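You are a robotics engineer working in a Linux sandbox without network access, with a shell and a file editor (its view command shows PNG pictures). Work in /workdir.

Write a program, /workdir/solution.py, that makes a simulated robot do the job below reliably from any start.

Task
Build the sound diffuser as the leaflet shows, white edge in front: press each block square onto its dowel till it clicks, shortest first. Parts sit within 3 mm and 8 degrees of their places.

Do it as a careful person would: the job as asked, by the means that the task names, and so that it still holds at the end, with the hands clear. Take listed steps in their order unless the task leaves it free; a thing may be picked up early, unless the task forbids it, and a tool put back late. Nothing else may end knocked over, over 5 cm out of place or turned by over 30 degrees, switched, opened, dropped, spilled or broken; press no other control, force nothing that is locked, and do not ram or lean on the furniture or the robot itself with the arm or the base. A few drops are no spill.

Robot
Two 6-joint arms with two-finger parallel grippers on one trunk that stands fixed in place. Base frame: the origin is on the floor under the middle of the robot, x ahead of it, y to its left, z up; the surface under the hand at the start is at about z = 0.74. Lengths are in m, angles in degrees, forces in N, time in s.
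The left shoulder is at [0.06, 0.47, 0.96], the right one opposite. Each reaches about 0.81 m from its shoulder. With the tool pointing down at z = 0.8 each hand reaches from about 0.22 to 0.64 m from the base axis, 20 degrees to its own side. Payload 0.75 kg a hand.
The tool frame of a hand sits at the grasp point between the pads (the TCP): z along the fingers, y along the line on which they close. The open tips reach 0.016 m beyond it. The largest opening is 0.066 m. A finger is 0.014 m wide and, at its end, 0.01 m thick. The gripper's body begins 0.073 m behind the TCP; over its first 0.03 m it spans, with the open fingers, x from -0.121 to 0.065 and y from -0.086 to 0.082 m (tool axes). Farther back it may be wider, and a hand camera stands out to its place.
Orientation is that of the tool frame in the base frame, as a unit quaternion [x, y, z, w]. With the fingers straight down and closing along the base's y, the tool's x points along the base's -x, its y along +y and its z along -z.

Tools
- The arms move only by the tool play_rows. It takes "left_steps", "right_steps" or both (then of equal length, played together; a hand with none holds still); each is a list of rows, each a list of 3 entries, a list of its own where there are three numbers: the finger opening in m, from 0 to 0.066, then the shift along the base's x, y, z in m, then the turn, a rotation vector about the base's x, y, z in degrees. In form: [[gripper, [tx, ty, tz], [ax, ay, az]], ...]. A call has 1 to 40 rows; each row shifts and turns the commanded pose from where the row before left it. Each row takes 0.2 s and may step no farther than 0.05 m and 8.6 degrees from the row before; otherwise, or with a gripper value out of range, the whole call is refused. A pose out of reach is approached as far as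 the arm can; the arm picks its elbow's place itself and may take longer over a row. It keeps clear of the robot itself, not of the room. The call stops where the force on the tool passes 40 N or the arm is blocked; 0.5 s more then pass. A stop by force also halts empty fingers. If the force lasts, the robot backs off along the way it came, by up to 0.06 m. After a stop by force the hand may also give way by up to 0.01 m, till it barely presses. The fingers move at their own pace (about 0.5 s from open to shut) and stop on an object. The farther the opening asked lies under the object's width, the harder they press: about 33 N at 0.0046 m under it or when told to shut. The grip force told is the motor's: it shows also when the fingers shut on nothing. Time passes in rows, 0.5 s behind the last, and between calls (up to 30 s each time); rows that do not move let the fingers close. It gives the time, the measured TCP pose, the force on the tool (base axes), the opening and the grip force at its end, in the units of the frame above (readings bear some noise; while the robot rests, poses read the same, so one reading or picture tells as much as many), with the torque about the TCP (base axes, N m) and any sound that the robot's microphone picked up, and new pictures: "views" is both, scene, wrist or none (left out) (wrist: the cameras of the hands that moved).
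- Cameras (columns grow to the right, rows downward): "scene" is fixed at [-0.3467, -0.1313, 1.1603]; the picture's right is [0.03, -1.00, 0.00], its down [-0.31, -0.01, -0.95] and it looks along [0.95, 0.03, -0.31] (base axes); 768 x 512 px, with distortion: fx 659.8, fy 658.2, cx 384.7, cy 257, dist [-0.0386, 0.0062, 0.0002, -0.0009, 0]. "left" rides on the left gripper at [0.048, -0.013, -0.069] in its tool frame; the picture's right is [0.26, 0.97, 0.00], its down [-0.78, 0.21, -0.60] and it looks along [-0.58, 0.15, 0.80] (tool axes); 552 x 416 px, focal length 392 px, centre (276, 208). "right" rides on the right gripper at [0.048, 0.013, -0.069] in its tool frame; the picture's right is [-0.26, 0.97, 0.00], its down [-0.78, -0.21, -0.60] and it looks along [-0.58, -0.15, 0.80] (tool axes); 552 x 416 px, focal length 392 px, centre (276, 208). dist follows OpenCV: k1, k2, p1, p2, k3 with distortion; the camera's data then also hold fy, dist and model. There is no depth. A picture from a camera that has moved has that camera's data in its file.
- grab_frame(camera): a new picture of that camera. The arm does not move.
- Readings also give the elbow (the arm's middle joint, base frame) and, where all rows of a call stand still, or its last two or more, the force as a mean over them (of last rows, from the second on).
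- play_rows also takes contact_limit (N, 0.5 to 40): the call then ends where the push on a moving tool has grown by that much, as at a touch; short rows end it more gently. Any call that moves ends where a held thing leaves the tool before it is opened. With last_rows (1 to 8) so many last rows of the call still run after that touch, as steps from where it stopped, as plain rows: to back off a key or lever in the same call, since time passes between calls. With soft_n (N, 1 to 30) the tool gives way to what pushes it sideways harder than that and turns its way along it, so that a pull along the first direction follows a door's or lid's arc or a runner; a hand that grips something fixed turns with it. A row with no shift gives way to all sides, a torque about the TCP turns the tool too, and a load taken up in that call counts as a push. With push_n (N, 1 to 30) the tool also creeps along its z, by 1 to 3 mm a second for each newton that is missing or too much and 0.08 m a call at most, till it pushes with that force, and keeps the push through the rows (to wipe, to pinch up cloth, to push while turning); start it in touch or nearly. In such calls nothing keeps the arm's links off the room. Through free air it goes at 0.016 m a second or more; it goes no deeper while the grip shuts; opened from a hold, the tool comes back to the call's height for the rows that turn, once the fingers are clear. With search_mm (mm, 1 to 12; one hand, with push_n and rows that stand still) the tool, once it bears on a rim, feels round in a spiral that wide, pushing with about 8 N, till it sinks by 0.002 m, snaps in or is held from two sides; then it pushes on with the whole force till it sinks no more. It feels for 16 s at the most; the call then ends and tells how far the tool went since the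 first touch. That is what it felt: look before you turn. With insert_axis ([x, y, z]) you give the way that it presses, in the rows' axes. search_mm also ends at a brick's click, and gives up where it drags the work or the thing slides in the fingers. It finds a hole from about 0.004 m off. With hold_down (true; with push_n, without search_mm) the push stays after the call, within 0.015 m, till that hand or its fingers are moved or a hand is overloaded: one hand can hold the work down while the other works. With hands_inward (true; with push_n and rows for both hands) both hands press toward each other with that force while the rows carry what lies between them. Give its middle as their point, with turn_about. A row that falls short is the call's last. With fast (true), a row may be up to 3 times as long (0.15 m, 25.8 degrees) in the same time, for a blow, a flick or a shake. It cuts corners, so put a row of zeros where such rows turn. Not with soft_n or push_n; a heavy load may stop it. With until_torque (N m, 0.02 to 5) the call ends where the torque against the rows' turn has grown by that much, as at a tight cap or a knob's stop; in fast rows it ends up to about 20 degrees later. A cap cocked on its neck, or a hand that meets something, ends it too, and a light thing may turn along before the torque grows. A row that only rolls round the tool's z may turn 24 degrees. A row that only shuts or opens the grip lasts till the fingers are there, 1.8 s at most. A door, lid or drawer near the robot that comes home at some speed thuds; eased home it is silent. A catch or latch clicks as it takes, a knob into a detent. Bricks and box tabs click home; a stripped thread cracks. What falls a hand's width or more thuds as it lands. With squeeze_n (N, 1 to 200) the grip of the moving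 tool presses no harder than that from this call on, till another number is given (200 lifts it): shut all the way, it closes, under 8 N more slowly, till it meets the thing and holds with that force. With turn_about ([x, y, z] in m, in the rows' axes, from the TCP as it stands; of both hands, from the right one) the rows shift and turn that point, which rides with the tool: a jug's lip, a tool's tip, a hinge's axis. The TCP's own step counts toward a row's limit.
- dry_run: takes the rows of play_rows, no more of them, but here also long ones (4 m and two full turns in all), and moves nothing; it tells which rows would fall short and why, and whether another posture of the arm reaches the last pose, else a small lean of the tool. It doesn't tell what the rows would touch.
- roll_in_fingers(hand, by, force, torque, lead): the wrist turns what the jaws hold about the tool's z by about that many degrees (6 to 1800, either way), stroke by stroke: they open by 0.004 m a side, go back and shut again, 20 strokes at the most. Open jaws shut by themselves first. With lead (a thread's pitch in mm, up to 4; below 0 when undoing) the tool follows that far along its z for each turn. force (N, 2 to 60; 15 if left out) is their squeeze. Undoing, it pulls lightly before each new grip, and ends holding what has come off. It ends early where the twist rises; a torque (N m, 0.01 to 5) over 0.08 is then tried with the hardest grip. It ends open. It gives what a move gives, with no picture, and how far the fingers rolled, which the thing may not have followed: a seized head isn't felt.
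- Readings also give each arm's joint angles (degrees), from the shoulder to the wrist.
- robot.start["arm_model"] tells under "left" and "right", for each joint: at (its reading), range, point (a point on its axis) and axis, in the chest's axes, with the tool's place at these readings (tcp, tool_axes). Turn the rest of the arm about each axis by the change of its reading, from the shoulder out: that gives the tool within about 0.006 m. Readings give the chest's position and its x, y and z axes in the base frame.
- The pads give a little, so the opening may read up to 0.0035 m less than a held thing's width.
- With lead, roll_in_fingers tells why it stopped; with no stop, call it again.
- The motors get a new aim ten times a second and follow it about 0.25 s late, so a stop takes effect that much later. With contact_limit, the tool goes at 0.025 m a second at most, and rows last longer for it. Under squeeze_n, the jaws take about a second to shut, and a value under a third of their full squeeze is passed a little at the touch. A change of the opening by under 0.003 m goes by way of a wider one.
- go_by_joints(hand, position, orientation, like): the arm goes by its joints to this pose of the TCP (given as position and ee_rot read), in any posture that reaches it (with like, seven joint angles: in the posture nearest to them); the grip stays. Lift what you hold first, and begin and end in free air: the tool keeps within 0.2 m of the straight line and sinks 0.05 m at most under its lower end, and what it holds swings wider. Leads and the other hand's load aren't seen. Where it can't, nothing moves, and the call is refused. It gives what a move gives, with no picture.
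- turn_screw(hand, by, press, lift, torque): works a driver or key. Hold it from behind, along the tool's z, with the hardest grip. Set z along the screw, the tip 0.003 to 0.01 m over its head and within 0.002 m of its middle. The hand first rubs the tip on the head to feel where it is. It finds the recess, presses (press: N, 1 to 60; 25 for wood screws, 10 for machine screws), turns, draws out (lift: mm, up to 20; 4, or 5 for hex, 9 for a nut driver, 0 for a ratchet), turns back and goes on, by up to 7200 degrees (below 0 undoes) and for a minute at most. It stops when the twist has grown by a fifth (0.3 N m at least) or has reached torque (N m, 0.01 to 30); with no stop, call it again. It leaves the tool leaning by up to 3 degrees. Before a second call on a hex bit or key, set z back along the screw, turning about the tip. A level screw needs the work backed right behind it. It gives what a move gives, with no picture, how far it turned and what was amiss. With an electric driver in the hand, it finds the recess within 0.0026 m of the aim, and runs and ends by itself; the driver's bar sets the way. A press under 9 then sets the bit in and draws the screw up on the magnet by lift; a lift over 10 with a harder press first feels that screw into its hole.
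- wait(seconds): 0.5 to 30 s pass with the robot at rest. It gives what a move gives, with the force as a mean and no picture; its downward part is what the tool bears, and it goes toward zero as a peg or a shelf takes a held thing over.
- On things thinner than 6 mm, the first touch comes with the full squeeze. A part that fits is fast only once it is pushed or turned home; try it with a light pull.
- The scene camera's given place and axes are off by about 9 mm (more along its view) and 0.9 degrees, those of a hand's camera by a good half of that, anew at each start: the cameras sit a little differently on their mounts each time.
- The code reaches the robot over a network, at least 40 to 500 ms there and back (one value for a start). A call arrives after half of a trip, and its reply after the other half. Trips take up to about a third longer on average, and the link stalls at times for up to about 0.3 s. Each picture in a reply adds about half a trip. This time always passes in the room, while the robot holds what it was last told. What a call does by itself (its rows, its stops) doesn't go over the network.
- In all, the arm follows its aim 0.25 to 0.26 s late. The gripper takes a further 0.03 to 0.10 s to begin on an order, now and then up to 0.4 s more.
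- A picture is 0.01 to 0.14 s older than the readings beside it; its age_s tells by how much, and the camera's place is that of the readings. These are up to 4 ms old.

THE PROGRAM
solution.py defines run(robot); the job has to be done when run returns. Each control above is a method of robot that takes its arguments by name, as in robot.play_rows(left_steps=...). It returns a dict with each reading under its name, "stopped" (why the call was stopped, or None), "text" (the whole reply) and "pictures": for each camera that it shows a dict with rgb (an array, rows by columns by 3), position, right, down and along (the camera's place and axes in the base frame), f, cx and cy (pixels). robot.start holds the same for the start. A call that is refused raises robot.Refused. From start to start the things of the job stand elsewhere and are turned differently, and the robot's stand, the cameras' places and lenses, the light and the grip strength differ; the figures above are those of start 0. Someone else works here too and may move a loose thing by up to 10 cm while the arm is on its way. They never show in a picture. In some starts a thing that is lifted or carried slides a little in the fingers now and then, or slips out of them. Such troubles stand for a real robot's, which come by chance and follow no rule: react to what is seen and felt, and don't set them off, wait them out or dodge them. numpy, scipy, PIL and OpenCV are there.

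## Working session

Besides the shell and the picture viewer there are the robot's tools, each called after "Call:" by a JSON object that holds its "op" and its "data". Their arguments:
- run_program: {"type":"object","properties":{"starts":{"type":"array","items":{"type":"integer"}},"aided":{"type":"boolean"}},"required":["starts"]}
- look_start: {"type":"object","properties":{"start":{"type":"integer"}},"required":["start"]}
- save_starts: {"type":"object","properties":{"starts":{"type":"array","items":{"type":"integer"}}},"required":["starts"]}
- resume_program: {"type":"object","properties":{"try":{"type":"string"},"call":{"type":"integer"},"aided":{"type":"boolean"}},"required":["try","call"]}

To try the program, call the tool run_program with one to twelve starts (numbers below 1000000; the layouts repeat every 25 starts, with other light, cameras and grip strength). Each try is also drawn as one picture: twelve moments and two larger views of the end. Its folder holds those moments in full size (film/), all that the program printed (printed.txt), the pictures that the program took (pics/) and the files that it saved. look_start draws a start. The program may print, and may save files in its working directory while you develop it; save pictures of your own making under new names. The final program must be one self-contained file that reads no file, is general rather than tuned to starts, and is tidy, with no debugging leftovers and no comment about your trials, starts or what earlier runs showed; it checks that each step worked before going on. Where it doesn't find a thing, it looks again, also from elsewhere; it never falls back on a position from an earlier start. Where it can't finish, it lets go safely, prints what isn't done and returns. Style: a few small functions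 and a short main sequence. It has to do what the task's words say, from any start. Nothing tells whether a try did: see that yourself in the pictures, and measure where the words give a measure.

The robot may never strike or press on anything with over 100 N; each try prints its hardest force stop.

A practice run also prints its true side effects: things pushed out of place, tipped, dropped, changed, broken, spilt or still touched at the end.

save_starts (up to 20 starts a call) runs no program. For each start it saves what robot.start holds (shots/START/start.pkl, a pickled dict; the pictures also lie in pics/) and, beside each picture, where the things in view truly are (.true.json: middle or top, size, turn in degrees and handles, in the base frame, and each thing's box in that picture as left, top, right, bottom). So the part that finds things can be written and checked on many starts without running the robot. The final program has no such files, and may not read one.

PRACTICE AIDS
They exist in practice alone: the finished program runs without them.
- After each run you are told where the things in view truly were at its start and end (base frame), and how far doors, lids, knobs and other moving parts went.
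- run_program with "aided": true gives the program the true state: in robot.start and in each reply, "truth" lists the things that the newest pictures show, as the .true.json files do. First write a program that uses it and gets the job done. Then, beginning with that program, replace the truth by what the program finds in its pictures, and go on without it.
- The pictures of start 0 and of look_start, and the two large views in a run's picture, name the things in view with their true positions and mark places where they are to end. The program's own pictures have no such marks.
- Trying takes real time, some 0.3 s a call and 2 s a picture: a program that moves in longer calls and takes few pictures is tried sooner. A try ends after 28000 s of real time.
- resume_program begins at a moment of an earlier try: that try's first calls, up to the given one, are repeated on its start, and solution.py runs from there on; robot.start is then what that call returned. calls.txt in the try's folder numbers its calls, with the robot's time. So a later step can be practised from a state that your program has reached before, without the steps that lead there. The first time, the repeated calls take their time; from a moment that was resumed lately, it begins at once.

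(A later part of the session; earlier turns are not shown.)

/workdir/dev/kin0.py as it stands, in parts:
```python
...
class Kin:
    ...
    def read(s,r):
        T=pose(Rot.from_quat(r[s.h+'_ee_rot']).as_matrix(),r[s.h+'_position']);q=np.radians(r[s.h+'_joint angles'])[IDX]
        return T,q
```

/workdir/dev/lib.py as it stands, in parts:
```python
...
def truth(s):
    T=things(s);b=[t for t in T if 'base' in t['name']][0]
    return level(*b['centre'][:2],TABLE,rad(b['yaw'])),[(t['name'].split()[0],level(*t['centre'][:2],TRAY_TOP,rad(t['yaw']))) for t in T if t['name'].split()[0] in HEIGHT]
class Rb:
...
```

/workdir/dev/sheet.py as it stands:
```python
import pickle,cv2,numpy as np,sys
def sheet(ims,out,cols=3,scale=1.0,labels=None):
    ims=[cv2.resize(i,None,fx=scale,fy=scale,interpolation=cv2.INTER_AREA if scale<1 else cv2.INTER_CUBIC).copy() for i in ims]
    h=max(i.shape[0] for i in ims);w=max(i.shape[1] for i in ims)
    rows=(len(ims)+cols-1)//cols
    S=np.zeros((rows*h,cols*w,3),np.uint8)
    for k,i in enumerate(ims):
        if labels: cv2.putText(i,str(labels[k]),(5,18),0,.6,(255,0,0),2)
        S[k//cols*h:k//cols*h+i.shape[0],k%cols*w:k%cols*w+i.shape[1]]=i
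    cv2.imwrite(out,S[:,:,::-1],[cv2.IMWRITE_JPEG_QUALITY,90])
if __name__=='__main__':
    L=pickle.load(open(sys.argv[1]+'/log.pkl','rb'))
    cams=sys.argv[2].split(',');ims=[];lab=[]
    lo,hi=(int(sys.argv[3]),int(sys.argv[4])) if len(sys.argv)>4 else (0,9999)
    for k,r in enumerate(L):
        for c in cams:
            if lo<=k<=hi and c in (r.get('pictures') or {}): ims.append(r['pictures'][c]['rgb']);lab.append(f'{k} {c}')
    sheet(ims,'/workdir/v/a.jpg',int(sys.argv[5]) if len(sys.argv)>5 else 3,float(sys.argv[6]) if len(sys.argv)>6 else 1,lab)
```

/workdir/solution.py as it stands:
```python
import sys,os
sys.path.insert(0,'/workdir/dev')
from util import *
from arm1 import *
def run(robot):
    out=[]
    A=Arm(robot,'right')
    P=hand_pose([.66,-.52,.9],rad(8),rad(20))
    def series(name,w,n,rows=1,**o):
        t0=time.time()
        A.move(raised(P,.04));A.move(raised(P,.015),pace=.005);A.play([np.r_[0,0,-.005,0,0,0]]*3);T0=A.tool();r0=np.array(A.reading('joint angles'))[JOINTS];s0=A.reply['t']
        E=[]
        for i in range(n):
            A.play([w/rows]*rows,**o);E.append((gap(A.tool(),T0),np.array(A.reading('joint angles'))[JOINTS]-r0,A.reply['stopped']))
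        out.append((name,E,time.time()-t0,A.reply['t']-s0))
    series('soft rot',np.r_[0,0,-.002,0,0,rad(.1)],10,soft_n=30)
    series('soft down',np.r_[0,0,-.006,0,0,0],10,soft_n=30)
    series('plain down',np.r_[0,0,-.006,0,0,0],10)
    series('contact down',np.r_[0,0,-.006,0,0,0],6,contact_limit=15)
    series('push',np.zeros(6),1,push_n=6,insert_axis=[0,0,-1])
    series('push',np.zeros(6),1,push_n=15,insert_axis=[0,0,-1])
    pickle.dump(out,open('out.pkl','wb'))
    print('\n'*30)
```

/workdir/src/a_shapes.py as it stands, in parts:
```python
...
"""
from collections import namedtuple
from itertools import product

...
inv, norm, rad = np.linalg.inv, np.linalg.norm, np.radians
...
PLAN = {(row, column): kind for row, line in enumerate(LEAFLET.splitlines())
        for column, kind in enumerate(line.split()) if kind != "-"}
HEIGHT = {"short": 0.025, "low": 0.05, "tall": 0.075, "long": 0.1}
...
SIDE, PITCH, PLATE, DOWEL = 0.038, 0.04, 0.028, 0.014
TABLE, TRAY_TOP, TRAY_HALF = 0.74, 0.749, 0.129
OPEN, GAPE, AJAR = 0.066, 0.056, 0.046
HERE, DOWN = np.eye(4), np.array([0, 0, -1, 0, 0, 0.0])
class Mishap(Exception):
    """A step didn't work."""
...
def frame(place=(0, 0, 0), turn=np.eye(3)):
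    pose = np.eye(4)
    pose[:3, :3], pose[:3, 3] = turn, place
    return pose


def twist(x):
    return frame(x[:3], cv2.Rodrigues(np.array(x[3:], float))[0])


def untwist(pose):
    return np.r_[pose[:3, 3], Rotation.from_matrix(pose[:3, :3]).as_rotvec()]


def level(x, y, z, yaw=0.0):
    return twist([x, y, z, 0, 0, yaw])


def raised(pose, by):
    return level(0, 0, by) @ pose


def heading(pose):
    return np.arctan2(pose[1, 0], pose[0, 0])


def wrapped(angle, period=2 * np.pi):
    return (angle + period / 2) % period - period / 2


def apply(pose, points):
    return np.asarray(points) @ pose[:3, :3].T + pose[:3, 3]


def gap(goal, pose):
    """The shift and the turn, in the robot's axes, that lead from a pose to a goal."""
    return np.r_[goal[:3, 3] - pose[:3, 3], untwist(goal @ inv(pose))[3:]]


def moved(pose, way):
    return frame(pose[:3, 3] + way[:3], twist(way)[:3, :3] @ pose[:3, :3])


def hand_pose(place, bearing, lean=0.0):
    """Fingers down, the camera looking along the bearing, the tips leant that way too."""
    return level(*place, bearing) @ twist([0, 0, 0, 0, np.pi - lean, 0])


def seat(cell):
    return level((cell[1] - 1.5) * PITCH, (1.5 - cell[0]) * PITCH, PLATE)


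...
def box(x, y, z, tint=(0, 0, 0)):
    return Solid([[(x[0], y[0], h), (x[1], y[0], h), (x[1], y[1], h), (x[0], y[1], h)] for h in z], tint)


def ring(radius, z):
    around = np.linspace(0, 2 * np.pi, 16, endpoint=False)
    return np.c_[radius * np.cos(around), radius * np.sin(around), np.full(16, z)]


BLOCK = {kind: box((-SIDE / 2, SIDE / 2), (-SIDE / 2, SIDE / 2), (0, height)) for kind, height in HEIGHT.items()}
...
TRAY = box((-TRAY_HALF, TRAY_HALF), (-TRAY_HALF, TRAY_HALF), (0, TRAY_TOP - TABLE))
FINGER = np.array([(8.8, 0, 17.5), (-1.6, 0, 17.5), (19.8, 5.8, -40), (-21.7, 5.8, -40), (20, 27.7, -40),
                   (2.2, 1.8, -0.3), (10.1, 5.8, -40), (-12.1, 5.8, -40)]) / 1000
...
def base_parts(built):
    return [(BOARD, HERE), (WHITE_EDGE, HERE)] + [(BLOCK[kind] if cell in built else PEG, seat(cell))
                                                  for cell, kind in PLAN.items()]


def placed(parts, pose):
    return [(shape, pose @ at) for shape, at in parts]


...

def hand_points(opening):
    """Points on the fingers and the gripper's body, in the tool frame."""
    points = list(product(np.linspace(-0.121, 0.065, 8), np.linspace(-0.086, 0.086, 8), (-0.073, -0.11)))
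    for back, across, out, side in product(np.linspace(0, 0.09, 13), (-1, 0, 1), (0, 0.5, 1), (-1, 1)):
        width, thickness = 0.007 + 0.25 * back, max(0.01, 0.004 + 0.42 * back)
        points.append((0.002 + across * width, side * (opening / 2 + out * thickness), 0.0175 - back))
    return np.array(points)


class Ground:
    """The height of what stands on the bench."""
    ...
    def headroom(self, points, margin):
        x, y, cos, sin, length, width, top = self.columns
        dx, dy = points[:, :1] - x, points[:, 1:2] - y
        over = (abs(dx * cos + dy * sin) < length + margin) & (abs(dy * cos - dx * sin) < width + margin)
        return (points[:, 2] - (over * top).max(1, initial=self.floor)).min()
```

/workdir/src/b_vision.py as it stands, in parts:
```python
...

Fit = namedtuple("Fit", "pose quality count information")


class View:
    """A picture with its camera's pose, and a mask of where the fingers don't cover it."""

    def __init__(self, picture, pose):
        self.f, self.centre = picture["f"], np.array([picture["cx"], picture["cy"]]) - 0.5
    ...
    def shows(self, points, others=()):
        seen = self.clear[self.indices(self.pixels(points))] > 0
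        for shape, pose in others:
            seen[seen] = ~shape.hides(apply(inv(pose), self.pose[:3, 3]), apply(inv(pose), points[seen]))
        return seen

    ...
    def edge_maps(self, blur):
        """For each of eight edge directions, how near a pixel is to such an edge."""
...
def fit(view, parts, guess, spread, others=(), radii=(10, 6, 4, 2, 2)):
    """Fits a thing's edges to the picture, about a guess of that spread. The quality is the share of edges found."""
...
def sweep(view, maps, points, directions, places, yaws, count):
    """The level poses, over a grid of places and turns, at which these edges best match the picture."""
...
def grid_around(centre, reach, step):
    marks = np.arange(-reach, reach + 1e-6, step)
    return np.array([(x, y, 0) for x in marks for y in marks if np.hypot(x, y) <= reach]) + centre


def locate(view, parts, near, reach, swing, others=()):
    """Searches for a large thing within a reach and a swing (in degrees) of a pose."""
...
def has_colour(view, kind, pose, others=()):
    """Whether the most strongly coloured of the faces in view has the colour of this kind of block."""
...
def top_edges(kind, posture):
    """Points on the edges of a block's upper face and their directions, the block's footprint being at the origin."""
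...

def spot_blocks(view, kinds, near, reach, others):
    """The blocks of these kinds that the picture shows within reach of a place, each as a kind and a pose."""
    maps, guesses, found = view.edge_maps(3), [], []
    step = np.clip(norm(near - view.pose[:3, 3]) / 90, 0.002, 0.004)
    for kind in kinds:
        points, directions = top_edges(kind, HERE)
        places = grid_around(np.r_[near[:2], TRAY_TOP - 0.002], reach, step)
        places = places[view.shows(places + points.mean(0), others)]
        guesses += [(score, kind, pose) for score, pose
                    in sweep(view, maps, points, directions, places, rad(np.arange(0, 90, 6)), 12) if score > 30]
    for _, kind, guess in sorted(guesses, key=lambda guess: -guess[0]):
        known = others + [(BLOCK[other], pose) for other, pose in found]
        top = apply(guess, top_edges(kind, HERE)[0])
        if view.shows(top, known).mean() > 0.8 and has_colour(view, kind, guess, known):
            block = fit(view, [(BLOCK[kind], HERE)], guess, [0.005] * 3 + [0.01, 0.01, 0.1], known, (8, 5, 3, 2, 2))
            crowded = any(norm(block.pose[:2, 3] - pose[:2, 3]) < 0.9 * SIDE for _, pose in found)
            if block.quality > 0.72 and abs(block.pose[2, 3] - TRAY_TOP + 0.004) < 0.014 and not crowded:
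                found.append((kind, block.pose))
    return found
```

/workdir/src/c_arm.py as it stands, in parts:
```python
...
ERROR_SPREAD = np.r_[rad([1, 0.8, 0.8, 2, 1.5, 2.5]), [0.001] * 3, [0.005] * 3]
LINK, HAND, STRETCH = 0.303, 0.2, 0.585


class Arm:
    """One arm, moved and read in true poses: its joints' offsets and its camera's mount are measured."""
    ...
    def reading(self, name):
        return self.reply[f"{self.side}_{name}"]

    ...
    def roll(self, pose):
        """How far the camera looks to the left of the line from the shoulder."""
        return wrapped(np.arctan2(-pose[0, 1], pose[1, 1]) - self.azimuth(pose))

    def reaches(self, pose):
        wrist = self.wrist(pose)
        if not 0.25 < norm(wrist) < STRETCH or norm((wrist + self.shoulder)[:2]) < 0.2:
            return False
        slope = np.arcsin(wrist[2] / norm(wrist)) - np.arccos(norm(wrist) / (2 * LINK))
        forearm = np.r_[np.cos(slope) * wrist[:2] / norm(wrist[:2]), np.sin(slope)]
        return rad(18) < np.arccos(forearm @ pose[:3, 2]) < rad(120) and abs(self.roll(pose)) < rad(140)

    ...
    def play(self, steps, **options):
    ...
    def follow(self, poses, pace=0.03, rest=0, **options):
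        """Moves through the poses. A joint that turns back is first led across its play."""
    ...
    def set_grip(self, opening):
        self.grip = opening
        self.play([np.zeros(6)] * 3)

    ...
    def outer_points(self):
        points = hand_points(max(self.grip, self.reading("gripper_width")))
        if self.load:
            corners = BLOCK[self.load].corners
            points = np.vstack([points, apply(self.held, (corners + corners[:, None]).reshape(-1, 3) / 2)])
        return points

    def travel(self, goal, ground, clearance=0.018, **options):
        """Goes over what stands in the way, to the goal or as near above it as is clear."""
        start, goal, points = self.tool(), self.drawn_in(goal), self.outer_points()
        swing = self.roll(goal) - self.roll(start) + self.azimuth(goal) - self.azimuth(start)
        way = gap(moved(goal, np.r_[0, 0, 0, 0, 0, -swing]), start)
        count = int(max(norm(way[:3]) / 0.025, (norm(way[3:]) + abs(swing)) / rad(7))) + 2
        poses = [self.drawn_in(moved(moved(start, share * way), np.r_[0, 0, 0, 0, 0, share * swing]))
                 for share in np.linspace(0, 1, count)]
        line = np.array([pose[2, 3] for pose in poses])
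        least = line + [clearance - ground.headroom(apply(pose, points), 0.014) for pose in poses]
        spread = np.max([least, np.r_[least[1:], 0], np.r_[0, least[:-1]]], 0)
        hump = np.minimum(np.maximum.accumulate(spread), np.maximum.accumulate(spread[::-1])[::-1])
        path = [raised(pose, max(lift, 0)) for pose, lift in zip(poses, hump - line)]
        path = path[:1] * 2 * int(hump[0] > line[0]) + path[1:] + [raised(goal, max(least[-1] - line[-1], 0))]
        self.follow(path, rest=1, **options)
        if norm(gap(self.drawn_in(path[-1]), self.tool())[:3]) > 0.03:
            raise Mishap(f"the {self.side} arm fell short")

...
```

```bash
cd /workdir && python - <<'E'
import re
s=open('src/a_shapes.py').read()
s=s.replace('from collections import namedtuple\n','from collections import Counter, namedtuple\nfrom functools import lru_cache\n')
s=s.replace('def hand_points(opening):','@lru_cache\ndef hand_points(opening):')
s=s.replace('''def hand_pose(''','''def upright(pose):
    return level(*pose[:3, 3], heading(pose))


def quarters(pose):
    return [pose @ level(0, 0, 0, k * np.pi / 2) for k in range(4)]


def turned_like(pose, other):
    """Of a block's four like poses, the one nearest to another."""
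    return min(quarters(pose), key=lambda turned: norm(gap(turned, other)[3:]))


def hand_pose(''')
s=s.replace('''FINGER = np.array''','''LEAFLET_SLOPE = [(box((-0.11, 0.36), (0.115 + 0.02 * k, 0.4), (0, 0.0346 * k + 0.02)), HERE) for k in range(8)]
FINGER = np.array''')
open('src/a_shapes.py','w').write(s)
s=open('src/b_vision.py').read()
i=s.index('def spot_blocks')
s=s[:i]+'''def spot_blocks(view, kinds, near, reach, others):
    """The blocks of these kinds that the picture shows within reach of a place, among other things."""
    maps, guesses, found = view.edge_maps(3), [], []
    step = np.clip(norm(near - view.pose[:3, 3]) / 90, 0.002, 0.004)
    for kind in kinds:
        points, directions = top_edges(kind, HERE)
        places = grid_around(np.r_[near[:2], TRAY_TOP - 0.002], reach, step)
        places = places[view.shows(places + points.mean(0), others)]
        guesses += [(score, kind, pose) for score, pose
                    in sweep(view, maps, points, directions, places, rad(np.arange(0, 90, 6)), 12) if score > 30]
    for _, kind, guess in sorted(guesses, key=lambda guess: -guess[0]):
        known = others + [(BLOCK[block.kind], block.pose) for block in found]
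        top = apply(guess, top_edges(kind, HERE)[0])
        if view.shows(top, known).mean() > 0.8 and has_colour(view, kind, guess, known):
            seen = fit(view, [(BLOCK[kind], HERE)], guess, [0.005] * 3 + [0.01, 0.01, 0.1], known, (8, 5, 3, 2, 2))
            crowded = any(norm(seen.pose[:2, 3] - pose[:2, 3]) < 0.8 * SIDE for _, pose in known)
            if seen.quality > 0.72 and abs(seen.pose[2, 3] - TRAY_TOP + 0.004) < 0.014 and not crowded:
                found.append(Block(kind, upright(seen.pose)))
    return found
'''
s=s.replace('''Fit = namedtuple("Fit", "pose quality count information")
''','''Fit = namedtuple("Fit", "pose quality count information")


class Block:
    def __init__(self, kind, pose):
        self.kind, self.pose = kind, pose
''')
open('src/b_vision.py','w').write(s)
s=open('src/c_arm.py').read()
s=s.replace('hand_points(max(self.grip, self.reading("gripper_width")))','hand_points(max(self.grip, SIDE))')
s=s.replace('LINK, HAND, STRETCH = 0.303, 0.2, 0.585','LINK, HAND, STRETCH = 0.303, 0.2, 0.585\nCLEARANCE, MARGIN = 0.018, 0.014')
s=s.replace('def travel(self, goal, ground, clearance=0.018, **options):','def travel(self, goal, ground, **options):').replace('[clearance - ground.headroom(apply(pose, points), 0.014)','[CLEARANCE - ground.headroom(apply(pose, points), MARGIN)')
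open('src/c_arm.py','w').write(s)
E
cat > src/d_bench.py <<'E'
# Knowing the bench

CALIBRATION_VIEWS = [(0, 5, 0.24), (30, 20, 0.27), (-35, 0, 0.22), (0, -12, 0.2), (-10, 25, 0.24), (15, 10, 0.2)]
STATIONS = [(-0.2, 0.02), (-0.32, 0), (-0.27, 0.12), (-0.25, -0.1), (-0.42, 0.1), (0, 0), (-0.15, 0.2), (0.1, -0.15)]


class Bench:
    """What is known of the work: the base with its built cells, the tray and the loose blocks."""

    def __init__(self, robot):
        self.robot, self.arms = robot, [Arm(robot, side) for side in ("right", "left")]
        self.base, self.tray, self.built, self.blocks, self.surveyed = None, None, set(), [], False
        self.parked = set()

    def loose(self, without=None):
        return [(BLOCK[block.kind], block.pose) for block in self.blocks if block is not without]

    def parts(self, without=None):
        return placed(base_parts(self.built), self.base) + self.loose(without)

    def ground(self, without=None):
        """Until the blocks are surveyed, the longest one might stand anywhere."""
        if self.base is None:
            return Ground([], TABLE + 0.2)
        along = level(*self.base[:3, 3], heading(self.base if self.tray is None else self.tray))
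        floor = TRAY_TOP if self.surveyed else TRAY_TOP + HEIGHT["long"] + 0.01
        return Ground(self.parts(without) + placed(LEAFLET_SLOPE, along), floor)

    def missing(self):
        needed = Counter(kind for cell, kind in PLAN.items() if cell not in self.built)
        return needed - Counter(block.kind for block in self.blocks)

    def park(self, arm):
        if arm not in self.parked:
            inward = -np.sign(arm.shoulder[1])
            arm.travel(hand_pose(arm.shoulder + (0.26, 0.12 * inward, 0.1), 0.4 * inward), self.ground())
            self.parked.add(arm)

    def make_way(self, arm):
        for other in self.arms:
            if other is not arm:
                self.park(other)
        self.parked.discard(arm)


def bearing_to(arm, point):
    return np.arctan2(*(point - arm.shoulder)[1::-1])


def look_at(arm, bench, point, bearing, lean, distance):
    """Takes a picture of a point from that distance, or from as near as is clear."""
    bench.make_way(arm)
    ground = bench.ground()
    for far in distance + np.arange(0, 0.15, 0.01):
        pose = hand_pose(point, bearing, lean) @ frame(-apply(arm.mount, (0, -0.18 * far, far)))
        if ground.headroom(apply(pose, arm.outer_points()), MARGIN) > CLEARANCE:
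            break
    arm.travel(pose, ground, views="wrist")
    return arm.view()


def search_views(bench):
    """The hands' pictures from where they are, then from over the whole bench."""
    yield from (arm.view() for arm in bench.arms)
    for y in (-0.15, 0, -0.3, 0.15, 0.3):
        arm, point = min(bench.arms, key=lambda arm: abs(arm.shoulder[1] - y)), np.array([0.55, y, TABLE])
        yield look_at(arm, bench, point, bearing_to(arm, point), 0, 0.35)


def find_base(bench):
    for view in search_views(bench):
        eye, sight = view.pose[:3, 3], view.pose[:3, 2]
        middle = eye + sight * (TABLE - eye[2]) / min(sight[2], -0.5)
        for yaw in (-55, 25):
            seen = locate(view, base_parts(bench.built), level(*middle[:2], TABLE, rad(yaw)), 0.2, 40)
            if seen.quality > 0.65 and seen.count > 250:
                bench.base = level(*seen.pose[:2, 3], TABLE, heading(seen.pose))
                bench.arms.sort(key=lambda arm: norm(arm.shoulder - bench.base[:3, 3]))
                return
    raise Mishap("the base is not to be seen")


def calibrate(arm, bench, parts, pose, bearing, freedom):
    """Measures the arm's errors by looking at a thing from several sides. Gives the thing's pose."""
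    sightings = []
    for turn, lean, distance in CALIBRATION_VIEWS:
        view = look_at(arm, bench, pose[:3, 3] + (0, 0, PLATE), bearing + rad(turn), rad(lean), distance)
        seen = locate(view, parts, pose, 0.025 if len(sightings) > 1 else 0.045, 9)
        if seen.quality > 0.6 and seen.count > 200:
            sightings.append((arm.angles, seen._replace(pose=inv(arm.tool()) @ seen.pose)))
            pose = arm.calibrate(sightings, pose, freedom)
    if len(sightings) < 3:
        raise Mishap(f"the {arm.side} camera doesn't find its bearings")
    arm.calibrated = True
    return pose


def find_tray(bench, view):
    middles = [block.pose[:2, 3] for block in bench.blocks]
    turns = [wrapped(heading(block.pose) - heading(bench.base), np.pi / 2) for block in bench.blocks]
    guess = level(*np.mean(middles, 0), TABLE, heading(bench.base) + np.median(turns))
    seen = locate(view, [(TRAY, HERE)], guess, 0.05, 6, bench.parts())
    if seen.quality > 0.5 and seen.count > 100:
        bench.tray = level(*seen.pose[:2, 3], TABLE, heading(seen.pose))


def survey(bench):
    """Finds all loose blocks anew, from as many places as that takes."""
    arm, views = bench.arms[0], []
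    bench.surveyed, bench.blocks = False, []
    for x, y in STATIONS:
        point = apply(bench.base, (x, y, 0.04))
        views.append(look_at(arm, bench, point, bearing_to(arm, point), 0, 0.27))
        bench.blocks += spot_blocks(views[-1], list(bench.missing()), point, 0.22, bench.parts())
        if not bench.missing():
            break
    bench.surveyed = True
    for view in views:
        if bench.tray is None and bench.blocks:
            find_tray(bench, view)


def sight_base(arm, bench, cell, bearing, lean):
    """Measures the base's pose from near the posture in which a cell is to be built."""
    point = apply(bench.base, 0.5 * seat(cell)[:3, 3] + (0, 0, 0.025))
    view, parts = look_at(arm, bench, point, bearing, min(lean, rad(22)), 0.17), base_parts(bench.built)
    seen = fit(view, parts, bench.base, [0.004] * 3 + [0.01, 0.01, 0.03], bench.loose())
    if seen.quality < 0.6:
        seen = locate(view, parts, bench.base, 0.12, 30, bench.loose())
    if seen.quality < 0.55 or seen.count < 200:
        bench.base = None
        raise Mishap("the base is not where it was")
    bench.base = seen.pose


def sight_block(arm, bench, block, hand):
    """Measures a loose block's pose from near the pose of the hand that is to take it."""
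    middle, lean = apply(block.pose, (0, 0, 0.6 * HEIGHT[block.kind])), np.arccos(-hand[2, 2])
    for turn, distance in ((0, 0.15), (0.3, 0.2)):
        view = look_at(arm, bench, middle, np.arctan2(-hand[0, 1], hand[1, 1]) + turn, min(lean, rad(22)), distance)
        for seen in spot_blocks(view, [block.kind], block.pose[:3, 3], 0.02, bench.parts(block)):
            block.pose = turned_like(seen.pose, block.pose)
            return
    raise Mishap(f"a {block.kind} block is not where it was")


def sight_load(arm, bench):
    """Measures how the held block sits in the fingers, in which it may have slid or swung."""
    view, tool, shape = arm.view(), arm.tool(), [(BLOCK[arm.load], HERE)]
    spread, fits = [0.003, 0.001, 0.003, 0.006, 0.02, 0.01], []
    for swing, across, down in product((0, -0.15, 0.15), (0, -0.006, 0.006), (0, 0.006, 0.012)):
        guess = tool @ twist([0, 0, 0.009, 0, swing, 0]) @ level(0, 0, -0.009) @ arm.held @ level(across, 0, -down)
        fits.append(fit(view, shape, guess, spread, radii=(20, 12, 8, 4, 2, 2)))
        if fits[-1].quality > 0.75:
            break
    best = max(fits, key=lambda seen: seen.quality)
    if best.quality > 0.45:
        arm.held = inv(tool) @ best.pose
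E
cat > src/e_plan.py <<'E'
# Planning

LEANS = rad(np.arange(0, 61, 4))
DEPTH = 0.018  # of the fingertips below a block's top


def grasp(kind, lean):
    """The hand's pose in the frame of a block that it holds, the pads' middle being on the block's axis."""
    rise = 0.0175 * np.cos(lean) + 0.005 * np.sin(lean) - DEPTH
    return hand_pose((-(rise + DEPTH / 2) * np.tan(lean), 0, HEIGHT[kind] + rise), 0, lean)


def effort(arm, ground, hand, lift, opening):
    """How awkward it is to bring the hand down to a pose from that far above; endless where it can't be done."""
    if not arm.reaches(hand) or not arm.reaches(raised(hand, lift)):
        return np.inf
    points = apply(hand, hand_points(opening))
    if ground.headroom(points, 0.003) < 0.003:
        return np.inf
    return 0.3 * abs(arm.roll(hand)) + (ground.headroom(points, 0.008) < 0.005)


def lean_effort(lean):
    return ((lean - rad(15)) / rad(20)) ** 2


def ways_to_take(arm, bench, block):
    """For each lean: the least effort of taking a block, and the block's pose as the hand then faces it."""
    ground = bench.ground(block)
    return [min(((effort(arm, ground, pose @ grasp(block.kind, lean), 0.045, GAPE), pose)
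                 for pose in quarters(block.pose)), key=lambda way: way[0]) for lean in LEANS]


def neighbours(bench, cell):
    """The built cells round a cell, each as the way to it in the base's frame and its height."""
    return [(np.array([other[1] - cell[1], cell[0] - other[0], 0]), HEIGHT[PLAN[other]]) for other in bench.built
            if max(abs(other[0] - cell[0]), abs(other[1] - cell[1])) == 1]


def entry_height(bench, cell):
    return max([DOWEL] + [height for _, height in neighbours(bench, cell)]) + CLEARANCE + 0.004


def ways_to_build(arm, bench, cell):
    """For each lean: the least effort of building a cell, and its seat in the base's frame as the hand faces it."""
    ground, lift = bench.ground(), entry_height(bench, cell)
    return [min(((effort(arm, ground, bench.base @ pose @ grasp(PLAN[cell], lean), lift, AJAR), pose)
                 for pose in quarters(seat(cell))), key=lambda way: way[0]) for lean in LEANS]


def totals(*ways):
    return lean_effort(LEANS) + np.sum([[cost for cost, _ in way] for way in ways], 0)


def plan_direct(bench, cell, building):
    """The builder's best way: its effort, the block, the lean's index and the block's pose."""
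    plans = [(np.inf, None, None, None)]
    for block in bench.blocks:
        if block.kind == PLAN[cell]:
            taking = ways_to_take(bench.arms[0], bench, block)
            costs = totals(taking, building) + norm(block.pose[:3, 3] - bench.arms[0].shoulder)
            plans.append((costs.min(), block, costs.argmin(), taking[costs.argmin()][1]))
    return min(plans, key=lambda plan: plan[0])


def plan_relay(bench, cell, building):
    """The helper's best way to stand a block on a free spot of the tray, from which the builder can take it."""
    (builder, helper), kind = bench.arms, PLAN[cell]
    plans, ground = [(np.inf, None, None, None, None)], bench.ground()
    takings = [(block, ways_to_take(helper, bench, block)) for block in bench.blocks if block.kind == kind]
    for x, y in product(np.linspace(-0.1, 0.1, 7), repeat=2):
        spot = bench.tray @ level(x, y, TRAY_TOP - TABLE)
        if ground.headroom(apply(spot, ring(SIDE * 0.7, 0.001)), MARGIN) > 0:
            onward = totals(ways_to_take(builder, bench, Block(kind, spot)), building).min()
            putting = ways_to_take(helper, bench, Block(kind, spot))
            for block, taking in takings:
                costs = totals(taking, putting)
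                best = costs.argmin()
                plans.append((onward + costs[best] / 2 + 2.5, block, best, taking[best][1], putting[best][1]))
    return min(plans, key=lambda plan: plan[0])


def next_cell(bench):
    """Shortest first, and of those the farthest, so that the hand doesn't lean over what is built."""
    def order(cell):
        return HEIGHT[PLAN[cell]], -norm((bench.base @ seat(cell))[:3, 3] - bench.arms[0].shoulder)

    return min(set(PLAN) - bench.built, key=order)
E
cat > src/f_work.py <<'E'
# Working

STEP = 0.006


def pick(arm, bench, block, pose, lean):
    """Takes a block, facing it as in the given pose."""
    block.pose, hand = pose, grasp(block.kind, lean)
    sight_block(arm, bench, block, block.pose @ hand)
    goal = block.pose @ hand
    arm.grip = GAPE
    arm.travel(raised(goal, DEPTH + CLEARANCE), bench.ground())
    for height in (DEPTH + 0.006, DEPTH / 2, 0):
        arm.follow([raised(goal, height)], pace=0.01)
    sits = inv(goal) @ arm.tool()
    arm.set_grip(0)
    if abs(arm.reading("gripper_width") - SIDE) > 0.004:
        raise Mishap(f"the fingers missed a {block.kind} block")
    bench.blocks.remove(block)
    offset = untwist(sits) * (1, 0, 1, 0, 1, 0)
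    arm.load, arm.held = block.kind, inv(hand @ twist(offset))


def lower(arm, goal, aside, firm):
    """Lowers the held block by steps till it clicks or bears on something. Gives how far the command is ahead."""
    ahead = 0
    while not arm.clicked:
        block = arm.tool() @ arm.held
        height = (inv(goal) @ block)[2, 3]
        if ahead > (firm if height < 0.006 else 0.009) or height < -0.015:
            break
        way = 0.5 * gap(level(*aside(height)) @ raised(goal, height), block)
        way[2] = -STEP
        arm.follow([moved(block, way) @ inv(arm.held)], pace=0.008)
        ahead = max(0, ahead + STEP + (arm.tool() @ arm.held - block)[2, 3])
    return ahead


def release(arm, ahead):
    """Takes the push off, opens the fingers a little and draws them up."""
    if ahead > 0.002:
        arm.play([DOWN * -ahead])
    arm.load = None
    arm.set_grip(AJAR + 0.002)
    arm.follow([raised(arm.tool(), DEPTH + 0.015)], pace=0.012)
    arm.grip = OPEN


def put_down(arm, bench, spot):
    arm.travel(raised(spot, CLEARANCE) @ inv(arm.held), bench.ground(), views="wrist")
    sight_load(arm, bench)
    arm.clicked = False
    ahead = lower(arm, spot, lambda height: np.zeros(3), 0.005)
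    block = Block(arm.load, upright(arm.tool() @ arm.held))
    release(arm, ahead)
    bench.blocks.append(block)


def press_home(arm, bench, cell, facing):
    """Presses the held block onto its dowel, keeping off the tops of its neighbours on the way down."""
    goal, around = bench.base @ facing, neighbours(bench, cell)

    def aside(height):
        away = -sum((way for way, top in around if -0.002 < height - top < 0.024 and norm(way) == 1), np.zeros(3))
        return bench.base[:3, :3] @ (0.002 * away)

    arm.clicked = False
    for _ in range(4):
        arm.travel(raised(goal, entry_height(bench, cell)) @ inv(arm.held), bench.ground(), views="wrist")
        sight_load(arm, bench)
        ahead = lower(arm, goal, aside, 0.022)
        if not arm.clicked and (inv(goal) @ arm.tool() @ arm.held)[2, 3] < DOWEL + 0.005:
            arm.play([DOWN * -ahead])
            arm.play([np.zeros(6)] * 8, push_n=18, search_mm=5, insert_axis=[0, 0, -1])
            ahead = 0
        if arm.clicked:
            bench.built.add(cell)
            release(arm, ahead)
            return
        arm.play([DOWN * -ahead])
    raise Mishap(f"a {PLAN[cell]} block doesn't click")


def relay(bench, block, lean, pose, spot):
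    helper = bench.arms[1]
    if not helper.calibrated:
        things = [(TRAY, HERE)] + placed(bench.loose(), inv(bench.tray))
        calibrate(helper, bench, things, bench.tray, bearing_to(helper, bench.tray[:3, 3]), 0.002)
    pick(helper, bench, block, pose, LEANS[lean])
    put_down(helper, bench, spot)


def build_next(bench):
    """Builds the next cell, or has its block passed over first."""
    arm, cell = bench.arms[0], next_cell(bench)
    building = ways_to_build(arm, bench, cell)
    cost, block, lean, pose = plan_direct(bench, cell, building)
    if cost > totals(building).min() + 3 and bench.tray is not None:
        relay_cost, *passing = plan_relay(bench, cell, building)
        if relay_cost + 1 < cost:
            return relay(bench, *passing)
    if block is None:
        raise Mishap(f"no {PLAN[cell]} block can be brought to its dowel")
    facing = building[lean][1]
    sight_base(arm, bench, cell, heading(bench.base @ facing), LEANS[lean])
    pick(arm, bench, block, pose, LEANS[lean])
    press_home(arm, bench, cell, facing)


def set_up(bench):
    if bench.base is None:
        find_base(bench)
    arm = bench.arms[0]
    if not arm.calibrated:
        bench.base = calibrate(arm, bench, base_parts(bench.built), bench.base, heading(bench.base) + np.pi / 2, 0.05)
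    if not bench.surveyed:
        survey(bench)


def recover(bench):
    for arm in bench.arms:
        if arm not in bench.parked:
            if arm.load:
                raise Mishap("holding")
            arm.set_grip(GAPE)
            arm.follow([raised(arm.tool(), 0.05)])
            arm.grip = OPEN
    bench.surveyed = False


def run(robot):
    bench, mishaps = Bench(robot), 0
    while len(bench.built) < len(PLAN) and mishaps < 3:
        try:
            set_up(bench)
            build_next(bench)
        except Mishap as mishap:
            print("Trouble:", mishap)
            mishaps += 1
            recover(bench)
    for arm in bench.arms:
        bench.park(arm)
    print(f"{len(bench.built)} of {len(PLAN)} blocks are built.")
E
cat > src/z_debug.py <<'E'
# ---- debugging footer (never in the final file)
import pickle as _pk, time as _tm, traceback as _tb, sys as _sys
np.set_printoptions(precision=1, suppress=True, linewidth=200)
_L = dict(calls=[], events=[], stack=[], n=0, t=0, truth=[], pics=0, bench=None)
_out = open("log.txt", "w", buffering=1)
def _say(*a):
    print(f"[{len(_L['calls'])} t={_L['t']:.0f}]", "  " * len(_L["stack"]), *a, file=_out)
def _P(p): return f"({p[0,3]*1000:.1f} {p[1,3]*1000:.1f} {p[2,3]*1000:.1f} y{np.degrees(heading(p)):.1f} t{np.degrees(np.arccos(min(1,p[2,2]))):.1f})"
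def _true(name, near=None):
    T = [t for t in _L["truth"] if name in t["name"]]
    if near is not None: T.sort(key=lambda t: norm(np.array(t["centre"]) - near))
    return T[0] if T else None
_play = Arm.play
def _logged(self, steps, **o):
    r0 = self.reply
    try:
        _play(self, steps, **o)
    finally:
        r = self.reply
        if r is not r0:
            _L["t"] = r["t"]; _L["truth"] = r.get("truth") or _L["truth"]
            if isinstance(_L["truth"], dict): _L["truth"] = _L["truth"]["things"]
            _L["calls"].append(dict(side=self.side, stack=list(_L["stack"]), tool=self.tool(), held=self.held, load=self.load, angles=self.angles, errors=self.errors, rows=len(steps), o=o, truth=r.get("truth"),
                                    force=self.reading("ft_force"), torque=self.reading("torque"), width=self.reading("gripper_width"), heard=r.get("heard"), t=r["t"], text=r["text"] if "search_mm" in o or r["stopped"] else None))
            if r.get("heard") or r["stopped"]: _say("HEARD", r.get("heard"), "STOPPED", r["stopped"])
            if "search_mm" in o: _say("SEARCH", [l for l in r["text"].splitlines() if not l.startswith(("left_", "right_", "chest", "truth", "t:"))][:4])
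            if self.load and _L["stack"] and _L["stack"][-1] in ("lower", "press_home", "put_down") and _L.get("goal") is not None:
                blk = self.tool() @ self.held; e = untwist(inv(_L["goal"]) @ blk); s = ""
                mid = apply(blk, (0, 0, HEIGHT[self.load] / 2)); t = _true(self.load + " block", mid); b = _true("base")
                if t: s += f" true-est {(np.array(t['centre']) - mid) @ _L['goal'][:3,:3] * 1000} tilt {t['tilt']}"
                if t and b and _L.get("facing") is not None:
                    g = level(*b["centre"][:2], TABLE, rad(b["yaw"])) @ _L["facing"]
                    s += f" TRUE mid {apply(inv(g), t['centre']) * 1000 - (0, 0, HEIGHT[self.load] * 500)} yaw {np.degrees(wrapped(rad(t['yaw']) - heading(g), np.pi/2)):.0f}"
                _say(f"est {e[:3]*1000} {np.degrees(e[3:])} F {np.array(self.reading('ft_force')) @ _L['goal'][:3,:3]}{s}")
Arm.play = _logged
_view = Arm.view
def _viewed(self):
    v = _view(self); _L["view"] = v; _L["pics"] += 1; b = _L["bench"]
    cv2.imwrite(f"v{_L['pics']:03d}.png", v.rgb[:, :, ::-1])
    _L["events"].append(dict(n=_L["pics"], call=len(_L["calls"]), side=self.side, stack=list(_L["stack"]), pose=v.pose, tool=self.tool(), angles=self.angles, mount=self.mount, errors=self.errors, f=v.f, centre=v.centre, width=self.reading("gripper_width"), load=self.load, held=self.held, truth=_L["truth"],
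                             base=b.base, built=set(b.built), tray=b.tray, blocks=[(k.kind, k.pose) for k in b.blocks]))
    _say("picture", _L["pics"], self.side)
    return v
Arm.view = _viewed
_binit = Bench.__init__
def _bi(self, robot): _L["bench"] = self; _binit(self, robot)
Bench.__init__ = _bi
def _wrap(name, before=None, after=None, quiet=False):
    f = globals().get(name)
    if f is None: return
    def g(*a, **k):
        if not quiet: _say(name, before(*a, **k) if before else "")
        _L["stack"].append(name)
        try: r = f(*a, **k)
        except Mishap as m:
            if not getattr(m, "told", 0): _say("MISHAP", m); m.told = 1
            raise
        finally: _L["stack"].pop()
        if after:
            s = after(r, *a, **k)
            if s: _say(" ->", s)
        return r
    globals()[name] = g
def _terr(name, p, h):
    mid = apply(p, (0, 0, h)); t = _true(name, mid)
    return f" true-est {(np.array(t['centre']) - mid) * 1000} yaw {np.degrees(wrapped(rad(t['yaw']) - heading(p), np.pi/2)):.1f} tilt {t['tilt']}" if t else ""
def _fitted(r, *a, **k):
    if _L["stack"] and _L["stack"][-1] in ("calibrate", "sight_base", "sight_load", "find_tray", "find_base", "inspect"): return f"fit q {r.quality:.2f} n {r.count} {_P(r.pose)}"
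_wrap("fit", after=_fitted, quiet=True); _wrap("locate", after=_fitted, quiet=True)
_wrap("find_base")
_wrap("calibrate", lambda arm, *a: arm.side, lambda r, arm, *a: f"{_P(r)} errors {np.degrees(arm.errors[:6])}{_terr('base', r, .021) if arm.side == 'right' else ''}")
_wrap("survey", after=lambda r, b, *a: f"missing {dict(b.missing())} tray {None if b.tray is None else _P(b.tray)}\n" + "\n".join("        " + k.kind + _P(k.pose) + _terr(k.kind + " block", k.pose, HEIGHT[k.kind] / 2) for k in b.blocks))
_wrap("find_tray")
_wrap("sight_base", after=lambda r, arm, b, *a: _P(b.base) + _terr("base", b.base, .021))
_wrap("sight_block", after=lambda r, arm, b, k, *a: _P(k.pose) + _terr(k.kind + " block", k.pose, HEIGHT[k.kind] / 2))
def _sl(arm, *a): _L["held0"] = arm.held; return ""
_wrap("sight_load", _sl, lambda r, arm, *a: (lambda e: f"held changed {e[:3]*1000} {np.degrees(e[3:])}")(untwist(inv(_L["held0"]) @ arm.held)))
_wrap("pick", lambda arm, b, k, pose, lean, *a: f"{arm.side} {k.kind} {_P(pose)} lean {np.degrees(lean):.0f}")
def _ph(arm, b, cell, facing, *a): _L["goal"], _L["facing"] = b.base @ facing, facing; return f"{cell} {PLAN[cell]}"
_wrap("press_home", _ph)
def _pd(arm, b, spot, *a): _L["goal"], _L["facing"] = spot, None; return _P(spot)
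_wrap("put_down", _pd)
for _n in ("lower", "release", "relay", "recover", "inspect", "draw_base", "stand_up"): _wrap(_n)
_run = run
def run(robot):
    try: _run(robot)
    except BaseException: _tb.print_exc(file=_out); print(_tb.format_exc()[-600:])
    finally:
        _say("END cpu", round(_tm.process_time()))
        _pk.dump(dict(calls=_L["calls"], events=_L["events"]), open("log.pkl", "wb"))
E
cat > dev/build.py <<'E'
import sys,glob
src='\n\n'.join(open(f).read() for f in sorted(glob.glob('/workdir/src/[a-y]_*.py')))
if 'final' not in sys.argv:
    src+='\n\n'+open('/workdir/src/z_debug.py').read()
    for a in sys.argv[1:]: src+='\n\n'+open(a).read()
compile(src,'solution.py','exec')
open('/workdir/solution.py','w').write(src);print(len(src.splitlines()),'lines')
E
cat > dev/t_plan.py <<'E'
from lib import *
# offline planner check on true layouts
for s in [int(a) for a in sys.argv[1:]] or range(25):
    t0=time.time();b=Bench(Rb(s));B,bl=truth(s);b.base=B;b.blocks=[Block(k,p) for k,p in bl];b.surveyed=True
    c=np.mean([p[:3,3] for k,p in bl if k in('low','tall')],0);b.tray=level(*c[:2],TABLE,B[0,0]*0+heading(B)+np.median([wrapped(heading(p)-heading(B),np.pi/2) for k,p in bl]))
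    out=[];arm=b.arms[0]
    while len(b.built)<15:
        cell=next_cell(b);building=ways_to_build(arm,b,cell);cost,block,lean,pose=plan_direct(b,cell,building)
        if cost>totals(building).min()+3:
            rc,k,l,p,spot=plan_relay(b,cell,building)
            if rc+1<cost: k.pose=spot;out.append(f'R{np.degrees(LEANS[l]):.0f}');continue
        if block is None:
            out.append(f'{cell}X'+('b' if np.isinf(totals(building).min()) else 'p'));ks=[k for k in b.blocks if k.kind==PLAN[cell]]
            if ks: b.blocks.remove(ks[0])
        else: out.append(f'{np.degrees(LEANS[lean]):.0f}'+('!' if building[lean][0]>=1 else ''));b.blocks.remove(block)
        b.built.add(cell)
    print(s,' '.join(out),'%.0fs'%(time.time()-t0))
E
python dev/t_plan.py
```

```text
0 (0, 2)Xb (1, 0)Xb 8! 16 40! 20 16 16 28 24 28 32 R16 24 R16 24 R16 16 8s
1 (0, 2)Xb (1, 0)Xb 8! 16 24 24 20 28 40! 36 R16 16 R16 16 R16 20 R16 16 R16 16 10s
2 (0, 2)Xb (1, 0)Xb 0! 16 32! 28 16 24 40! 36 40 R16 16 R16 24 R16 20 R16 16 10s
3 (0, 2)Xb (1, 0)Xb 0! 16 40! 32! 20 20 40! 44 R16 24 R16 16 R16 28 R16 24 R16 16 11s
4 (0, 2)Xb (1, 0)Xb 8! 16 44! 36! 16 16 40! 32 36 R16 16 R16 32! R16 28 R16 20 9s
5 (0, 2)Xb (1, 0)Xb (3, 3)Xb (3, 1)Xp 48! 44! R16 20 R16 16 R16 44! R16 36 R16 36 R16 16 R16 40! R16 32 R16 28 16s
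6 (0, 2)Xb (1, 0)Xb (3, 3)Xb 16 48! 32! 16 16 40 28 24 32 44! 48 R16 16 7s
7 (0, 2)Xb (1, 0)Xb 8! (3, 1)Xp 24 20 20 28 40! 32 36 R16 16 R16 20 R16 16 R16 16 10s
8 (0, 2)Xb (1, 0)Xb (3, 3)Xb (3, 1)Xb (0, 3)Xb R16 56! 36 36! R20 60 R16 52! R20 44 R16 28 R16 56! R20 52 R16 32 11s
9 (0, 2)Xb 8! 8! 16 36! 24 16 16 20 24 24 28 40! 44 R16 16 5s
10 (0, 2)Xb (1, 0)Xb 0! 16 16 16 16 16 20 20 24 28 40 44 R16 16 3s
11 (0, 2)Xb (1, 0)Xb 0! 16 36! 28 16 16 28 24 24 28 40! 44 R16 16 5s
12 (0, 2)Xb (1, 0)Xb 8! 16 40! 40! R16 16 R16 16 R16 36! R16 24 R16 24 R16 16 R16 28 R16 20 R20 16 13s
13 (0, 2)Xb (1, 0)Xb (3, 3)Xb (3, 1)Xb 40! 40! R16 16 R16 16 R16 40! R16 28 R16 32 R16 16 R16 32! R16 24 R16 20 13s
14 (0, 2)Xb (1, 0)Xb (3, 3)Xb 16 48! 40! R16 20 R16 16 R16 40! R16 36 R16 32 R16 16 R16 36! R16 32 R16 20 14s
15 (0, 2)Xb (1, 0)Xb 8! 16 40! 28 16 16 40! 32 36 R16 16 R16 28 R16 20 R16 16 8s
16 (0, 2)Xb (1, 0)Xb (3, 3)Xb (3, 1)Xb (0, 3)Xb 52! 40 32! R16 48! R16 52 R16 44 R16 24 R16 48! R16 44 R16 28 12s
17 (0, 2)Xb (1, 0)Xb 0! 16 36! 32! 16 16 36! 28 24 28 40! 44 R16 16 4s
18 (0, 2)Xb (1, 0)Xb 0! 16 24 16 16 16 20 20 24 28 40 44 R16 16 5s
19 (0, 2)Xb (1, 0)Xb 8! 16 28 24 16 16 24 20 24 28 40! 44 R16 16 6s
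20 (0, 2)Xb (1, 0)Xb 0! 16 24 16 16 16 24 24 36 24 R16 16 R16 16 R16 16 9s
21 (0, 2)Xb (1, 0)Xb (3, 3)Xb (3, 1)Xb 52! (0, 1)Xb R16 24 (3, 0)Xp R16 52! R16 40 R16 40 R16 24 R16 44! R16 36 R16 32 16s
22 (0, 2)Xb (1, 0)Xb (3, 3)Xp 16 40! 40! 32 44 R16 36! R16 28 R16 28 R28 16 R16 28 R16 24 R16 16 14s
23 (0, 2)Xb (1, 0)Xb (3, 3)Xb (3, 1)Xb 52! (0, 1)Xb 36 28 R16 52! R16 40 R16 40 R16 16 R16 44! R16 32 R16 32 16s
24 (0, 2)Xb (1, 0)Xb (3, 3)Xb (3, 1)Xp 44! 36! 40 R16 16 R16 36! R16 32 R16 28 R16 16 R16 32! R16 28 R16 20 15s
```

```bash
cd /workdir && python - <<'E'
s=open('src/a_shapes.py').read()
s=s.replace('0.066, 0.056, 0.046','0.066, 0.056, 0.044');open('src/a_shapes.py','w').write(s)
s=open('src/e_plan.py').read()
s=s.replace('0.005 * np.sin(lean) - DEPTH','0.007 * np.sin(lean) - DEPTH')
s=s.replace('ground.headroom(points, 0.003) < 0.003','ground.headroom(points, 0.002) < 0.003')
s=s.replace('(ground.headroom(points, 0.008) < 0.005)','np.clip(1 - ground.headroom(points, 0.008) / 0.006, 0, 1)')
open('src/e_plan.py','w').write(s)
s=open('src/f_work.py').read()
s=s.replace('AJAR + 0.002','AJAR');open('src/f_work.py','w').write(s)
E
python dev/t_plan.py
```

```text
0 24! 16! 16! 16 36 20 16 16 28 24 28 32 44 48 R16 16 5s
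1 20! 16! 16! 16 24 24 20 28 36 36 R16 16 R16 16 R16 20 R16 16 R16 16 10s
2 28! 16! 16! 16 36 28 16 24 36 32 36 44 R16 24 R16 20 R16 16 7s
3 36! 20! 16! 16 36 36 20 32 40 44 R16 24 R16 16 R16 28 R16 24 R16 16 8s
4 36! 20! 16! 16 40 36 16 24 40 32 36 R16 16 R16 32 R16 28 R16 20 8s
5 44! 28! 16! R12 16! 48 44 R16 20 R16 16 R16 44 R16 36 R16 36 R16 16 R16 40 R16 32 R16 28 16s
6 36! 16! 16! 16 48 36 16 16 36 28 24 32 44 48 R16 16 4s
7 20! 16! 16! (3, 1)Xp 24 20 20 24 40 32 36 R16 16 R16 20 R16 16 R16 16 9s
8 (0, 2)Xb 36! 28! 16! (0, 3)Xb R16 56 36 36 R20 60 R16 52 R20 44 R16 28 R16 52 R16 52 R16 32 12s
9 24! 16! 16! 16 32 24 16 16 20 24 24 28 40 44 R16 16 4s
10 16! 16! 16! 16 16 16 16 16 20 20 24 28 40 44 R16 16 4s
11 28! 16! 16! 16 32 28 16 16 32 24 24 28 40 44 R16 16 4s
12 36! 20! 28! 16 36 36 R16 16 R16 16 R16 36 R16 24 R16 24 R16 16 R16 28 R16 20 R20 16 14s
13 36! 24! 16! 28! 40 36 R16 16 R16 16 R16 40 R16 28 R16 28 R16 16 R16 32 R16 24 R16 20 16s
14 40! 24! 24! R12 16 48 40 44 R16 16 R16 40 R16 36 R16 32 R16 16 R16 36 R16 32 R16 20 14s
15 28! 16! 8! 16 36 28 20 24 40 32 36 R16 16 R16 28 R16 20 R16 16 8s
16 (0, 2)Xb 36! 24! 24! (0, 3)Xb 52 36 36 R16 48 R16 52 R16 44 R16 24 R16 48 R16 44 R16 28 12s
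17 44! 20! 16! 16 36 32 16 16 36 28 24 28 40 44 R16 16 4s
18 20! 16! 16! 16 24 16 16 16 20 20 24 28 40 44 R16 16 4s
19 24! 16! 16! 16 28 24 16 16 24 20 24 28 40 44 R16 16 4s
20 16! 16! 16! 16 24 16 16 16 24 24 24 32 44 R16 16 R16 16 7s
21 (0, 2)Xb 36! 20! 36! 52 48 R16 24 R16 24 R16 52 R16 40 R16 40 R16 24 R16 44 R16 36 R16 32 15s
22 36! 20! 16! 20 36 36 36 44 R16 36 R16 28 R16 28 R28 16 R16 28 R16 24 R16 16 14s
23 48! 36! 16! 16! 48 48 28 32 R16 52 R16 40 R16 40 R16 16 R16 40 R16 32 R16 32 15s
24 36! 20! 28! (3, 1)Xp 44 36 40 R16 16 R16 36 R16 32 R16 28 R16 16 R16 32 R16 28 R16 20 14s
```

```bash
cd /workdir && python dev/build.py
```

```text
1079 lines
```

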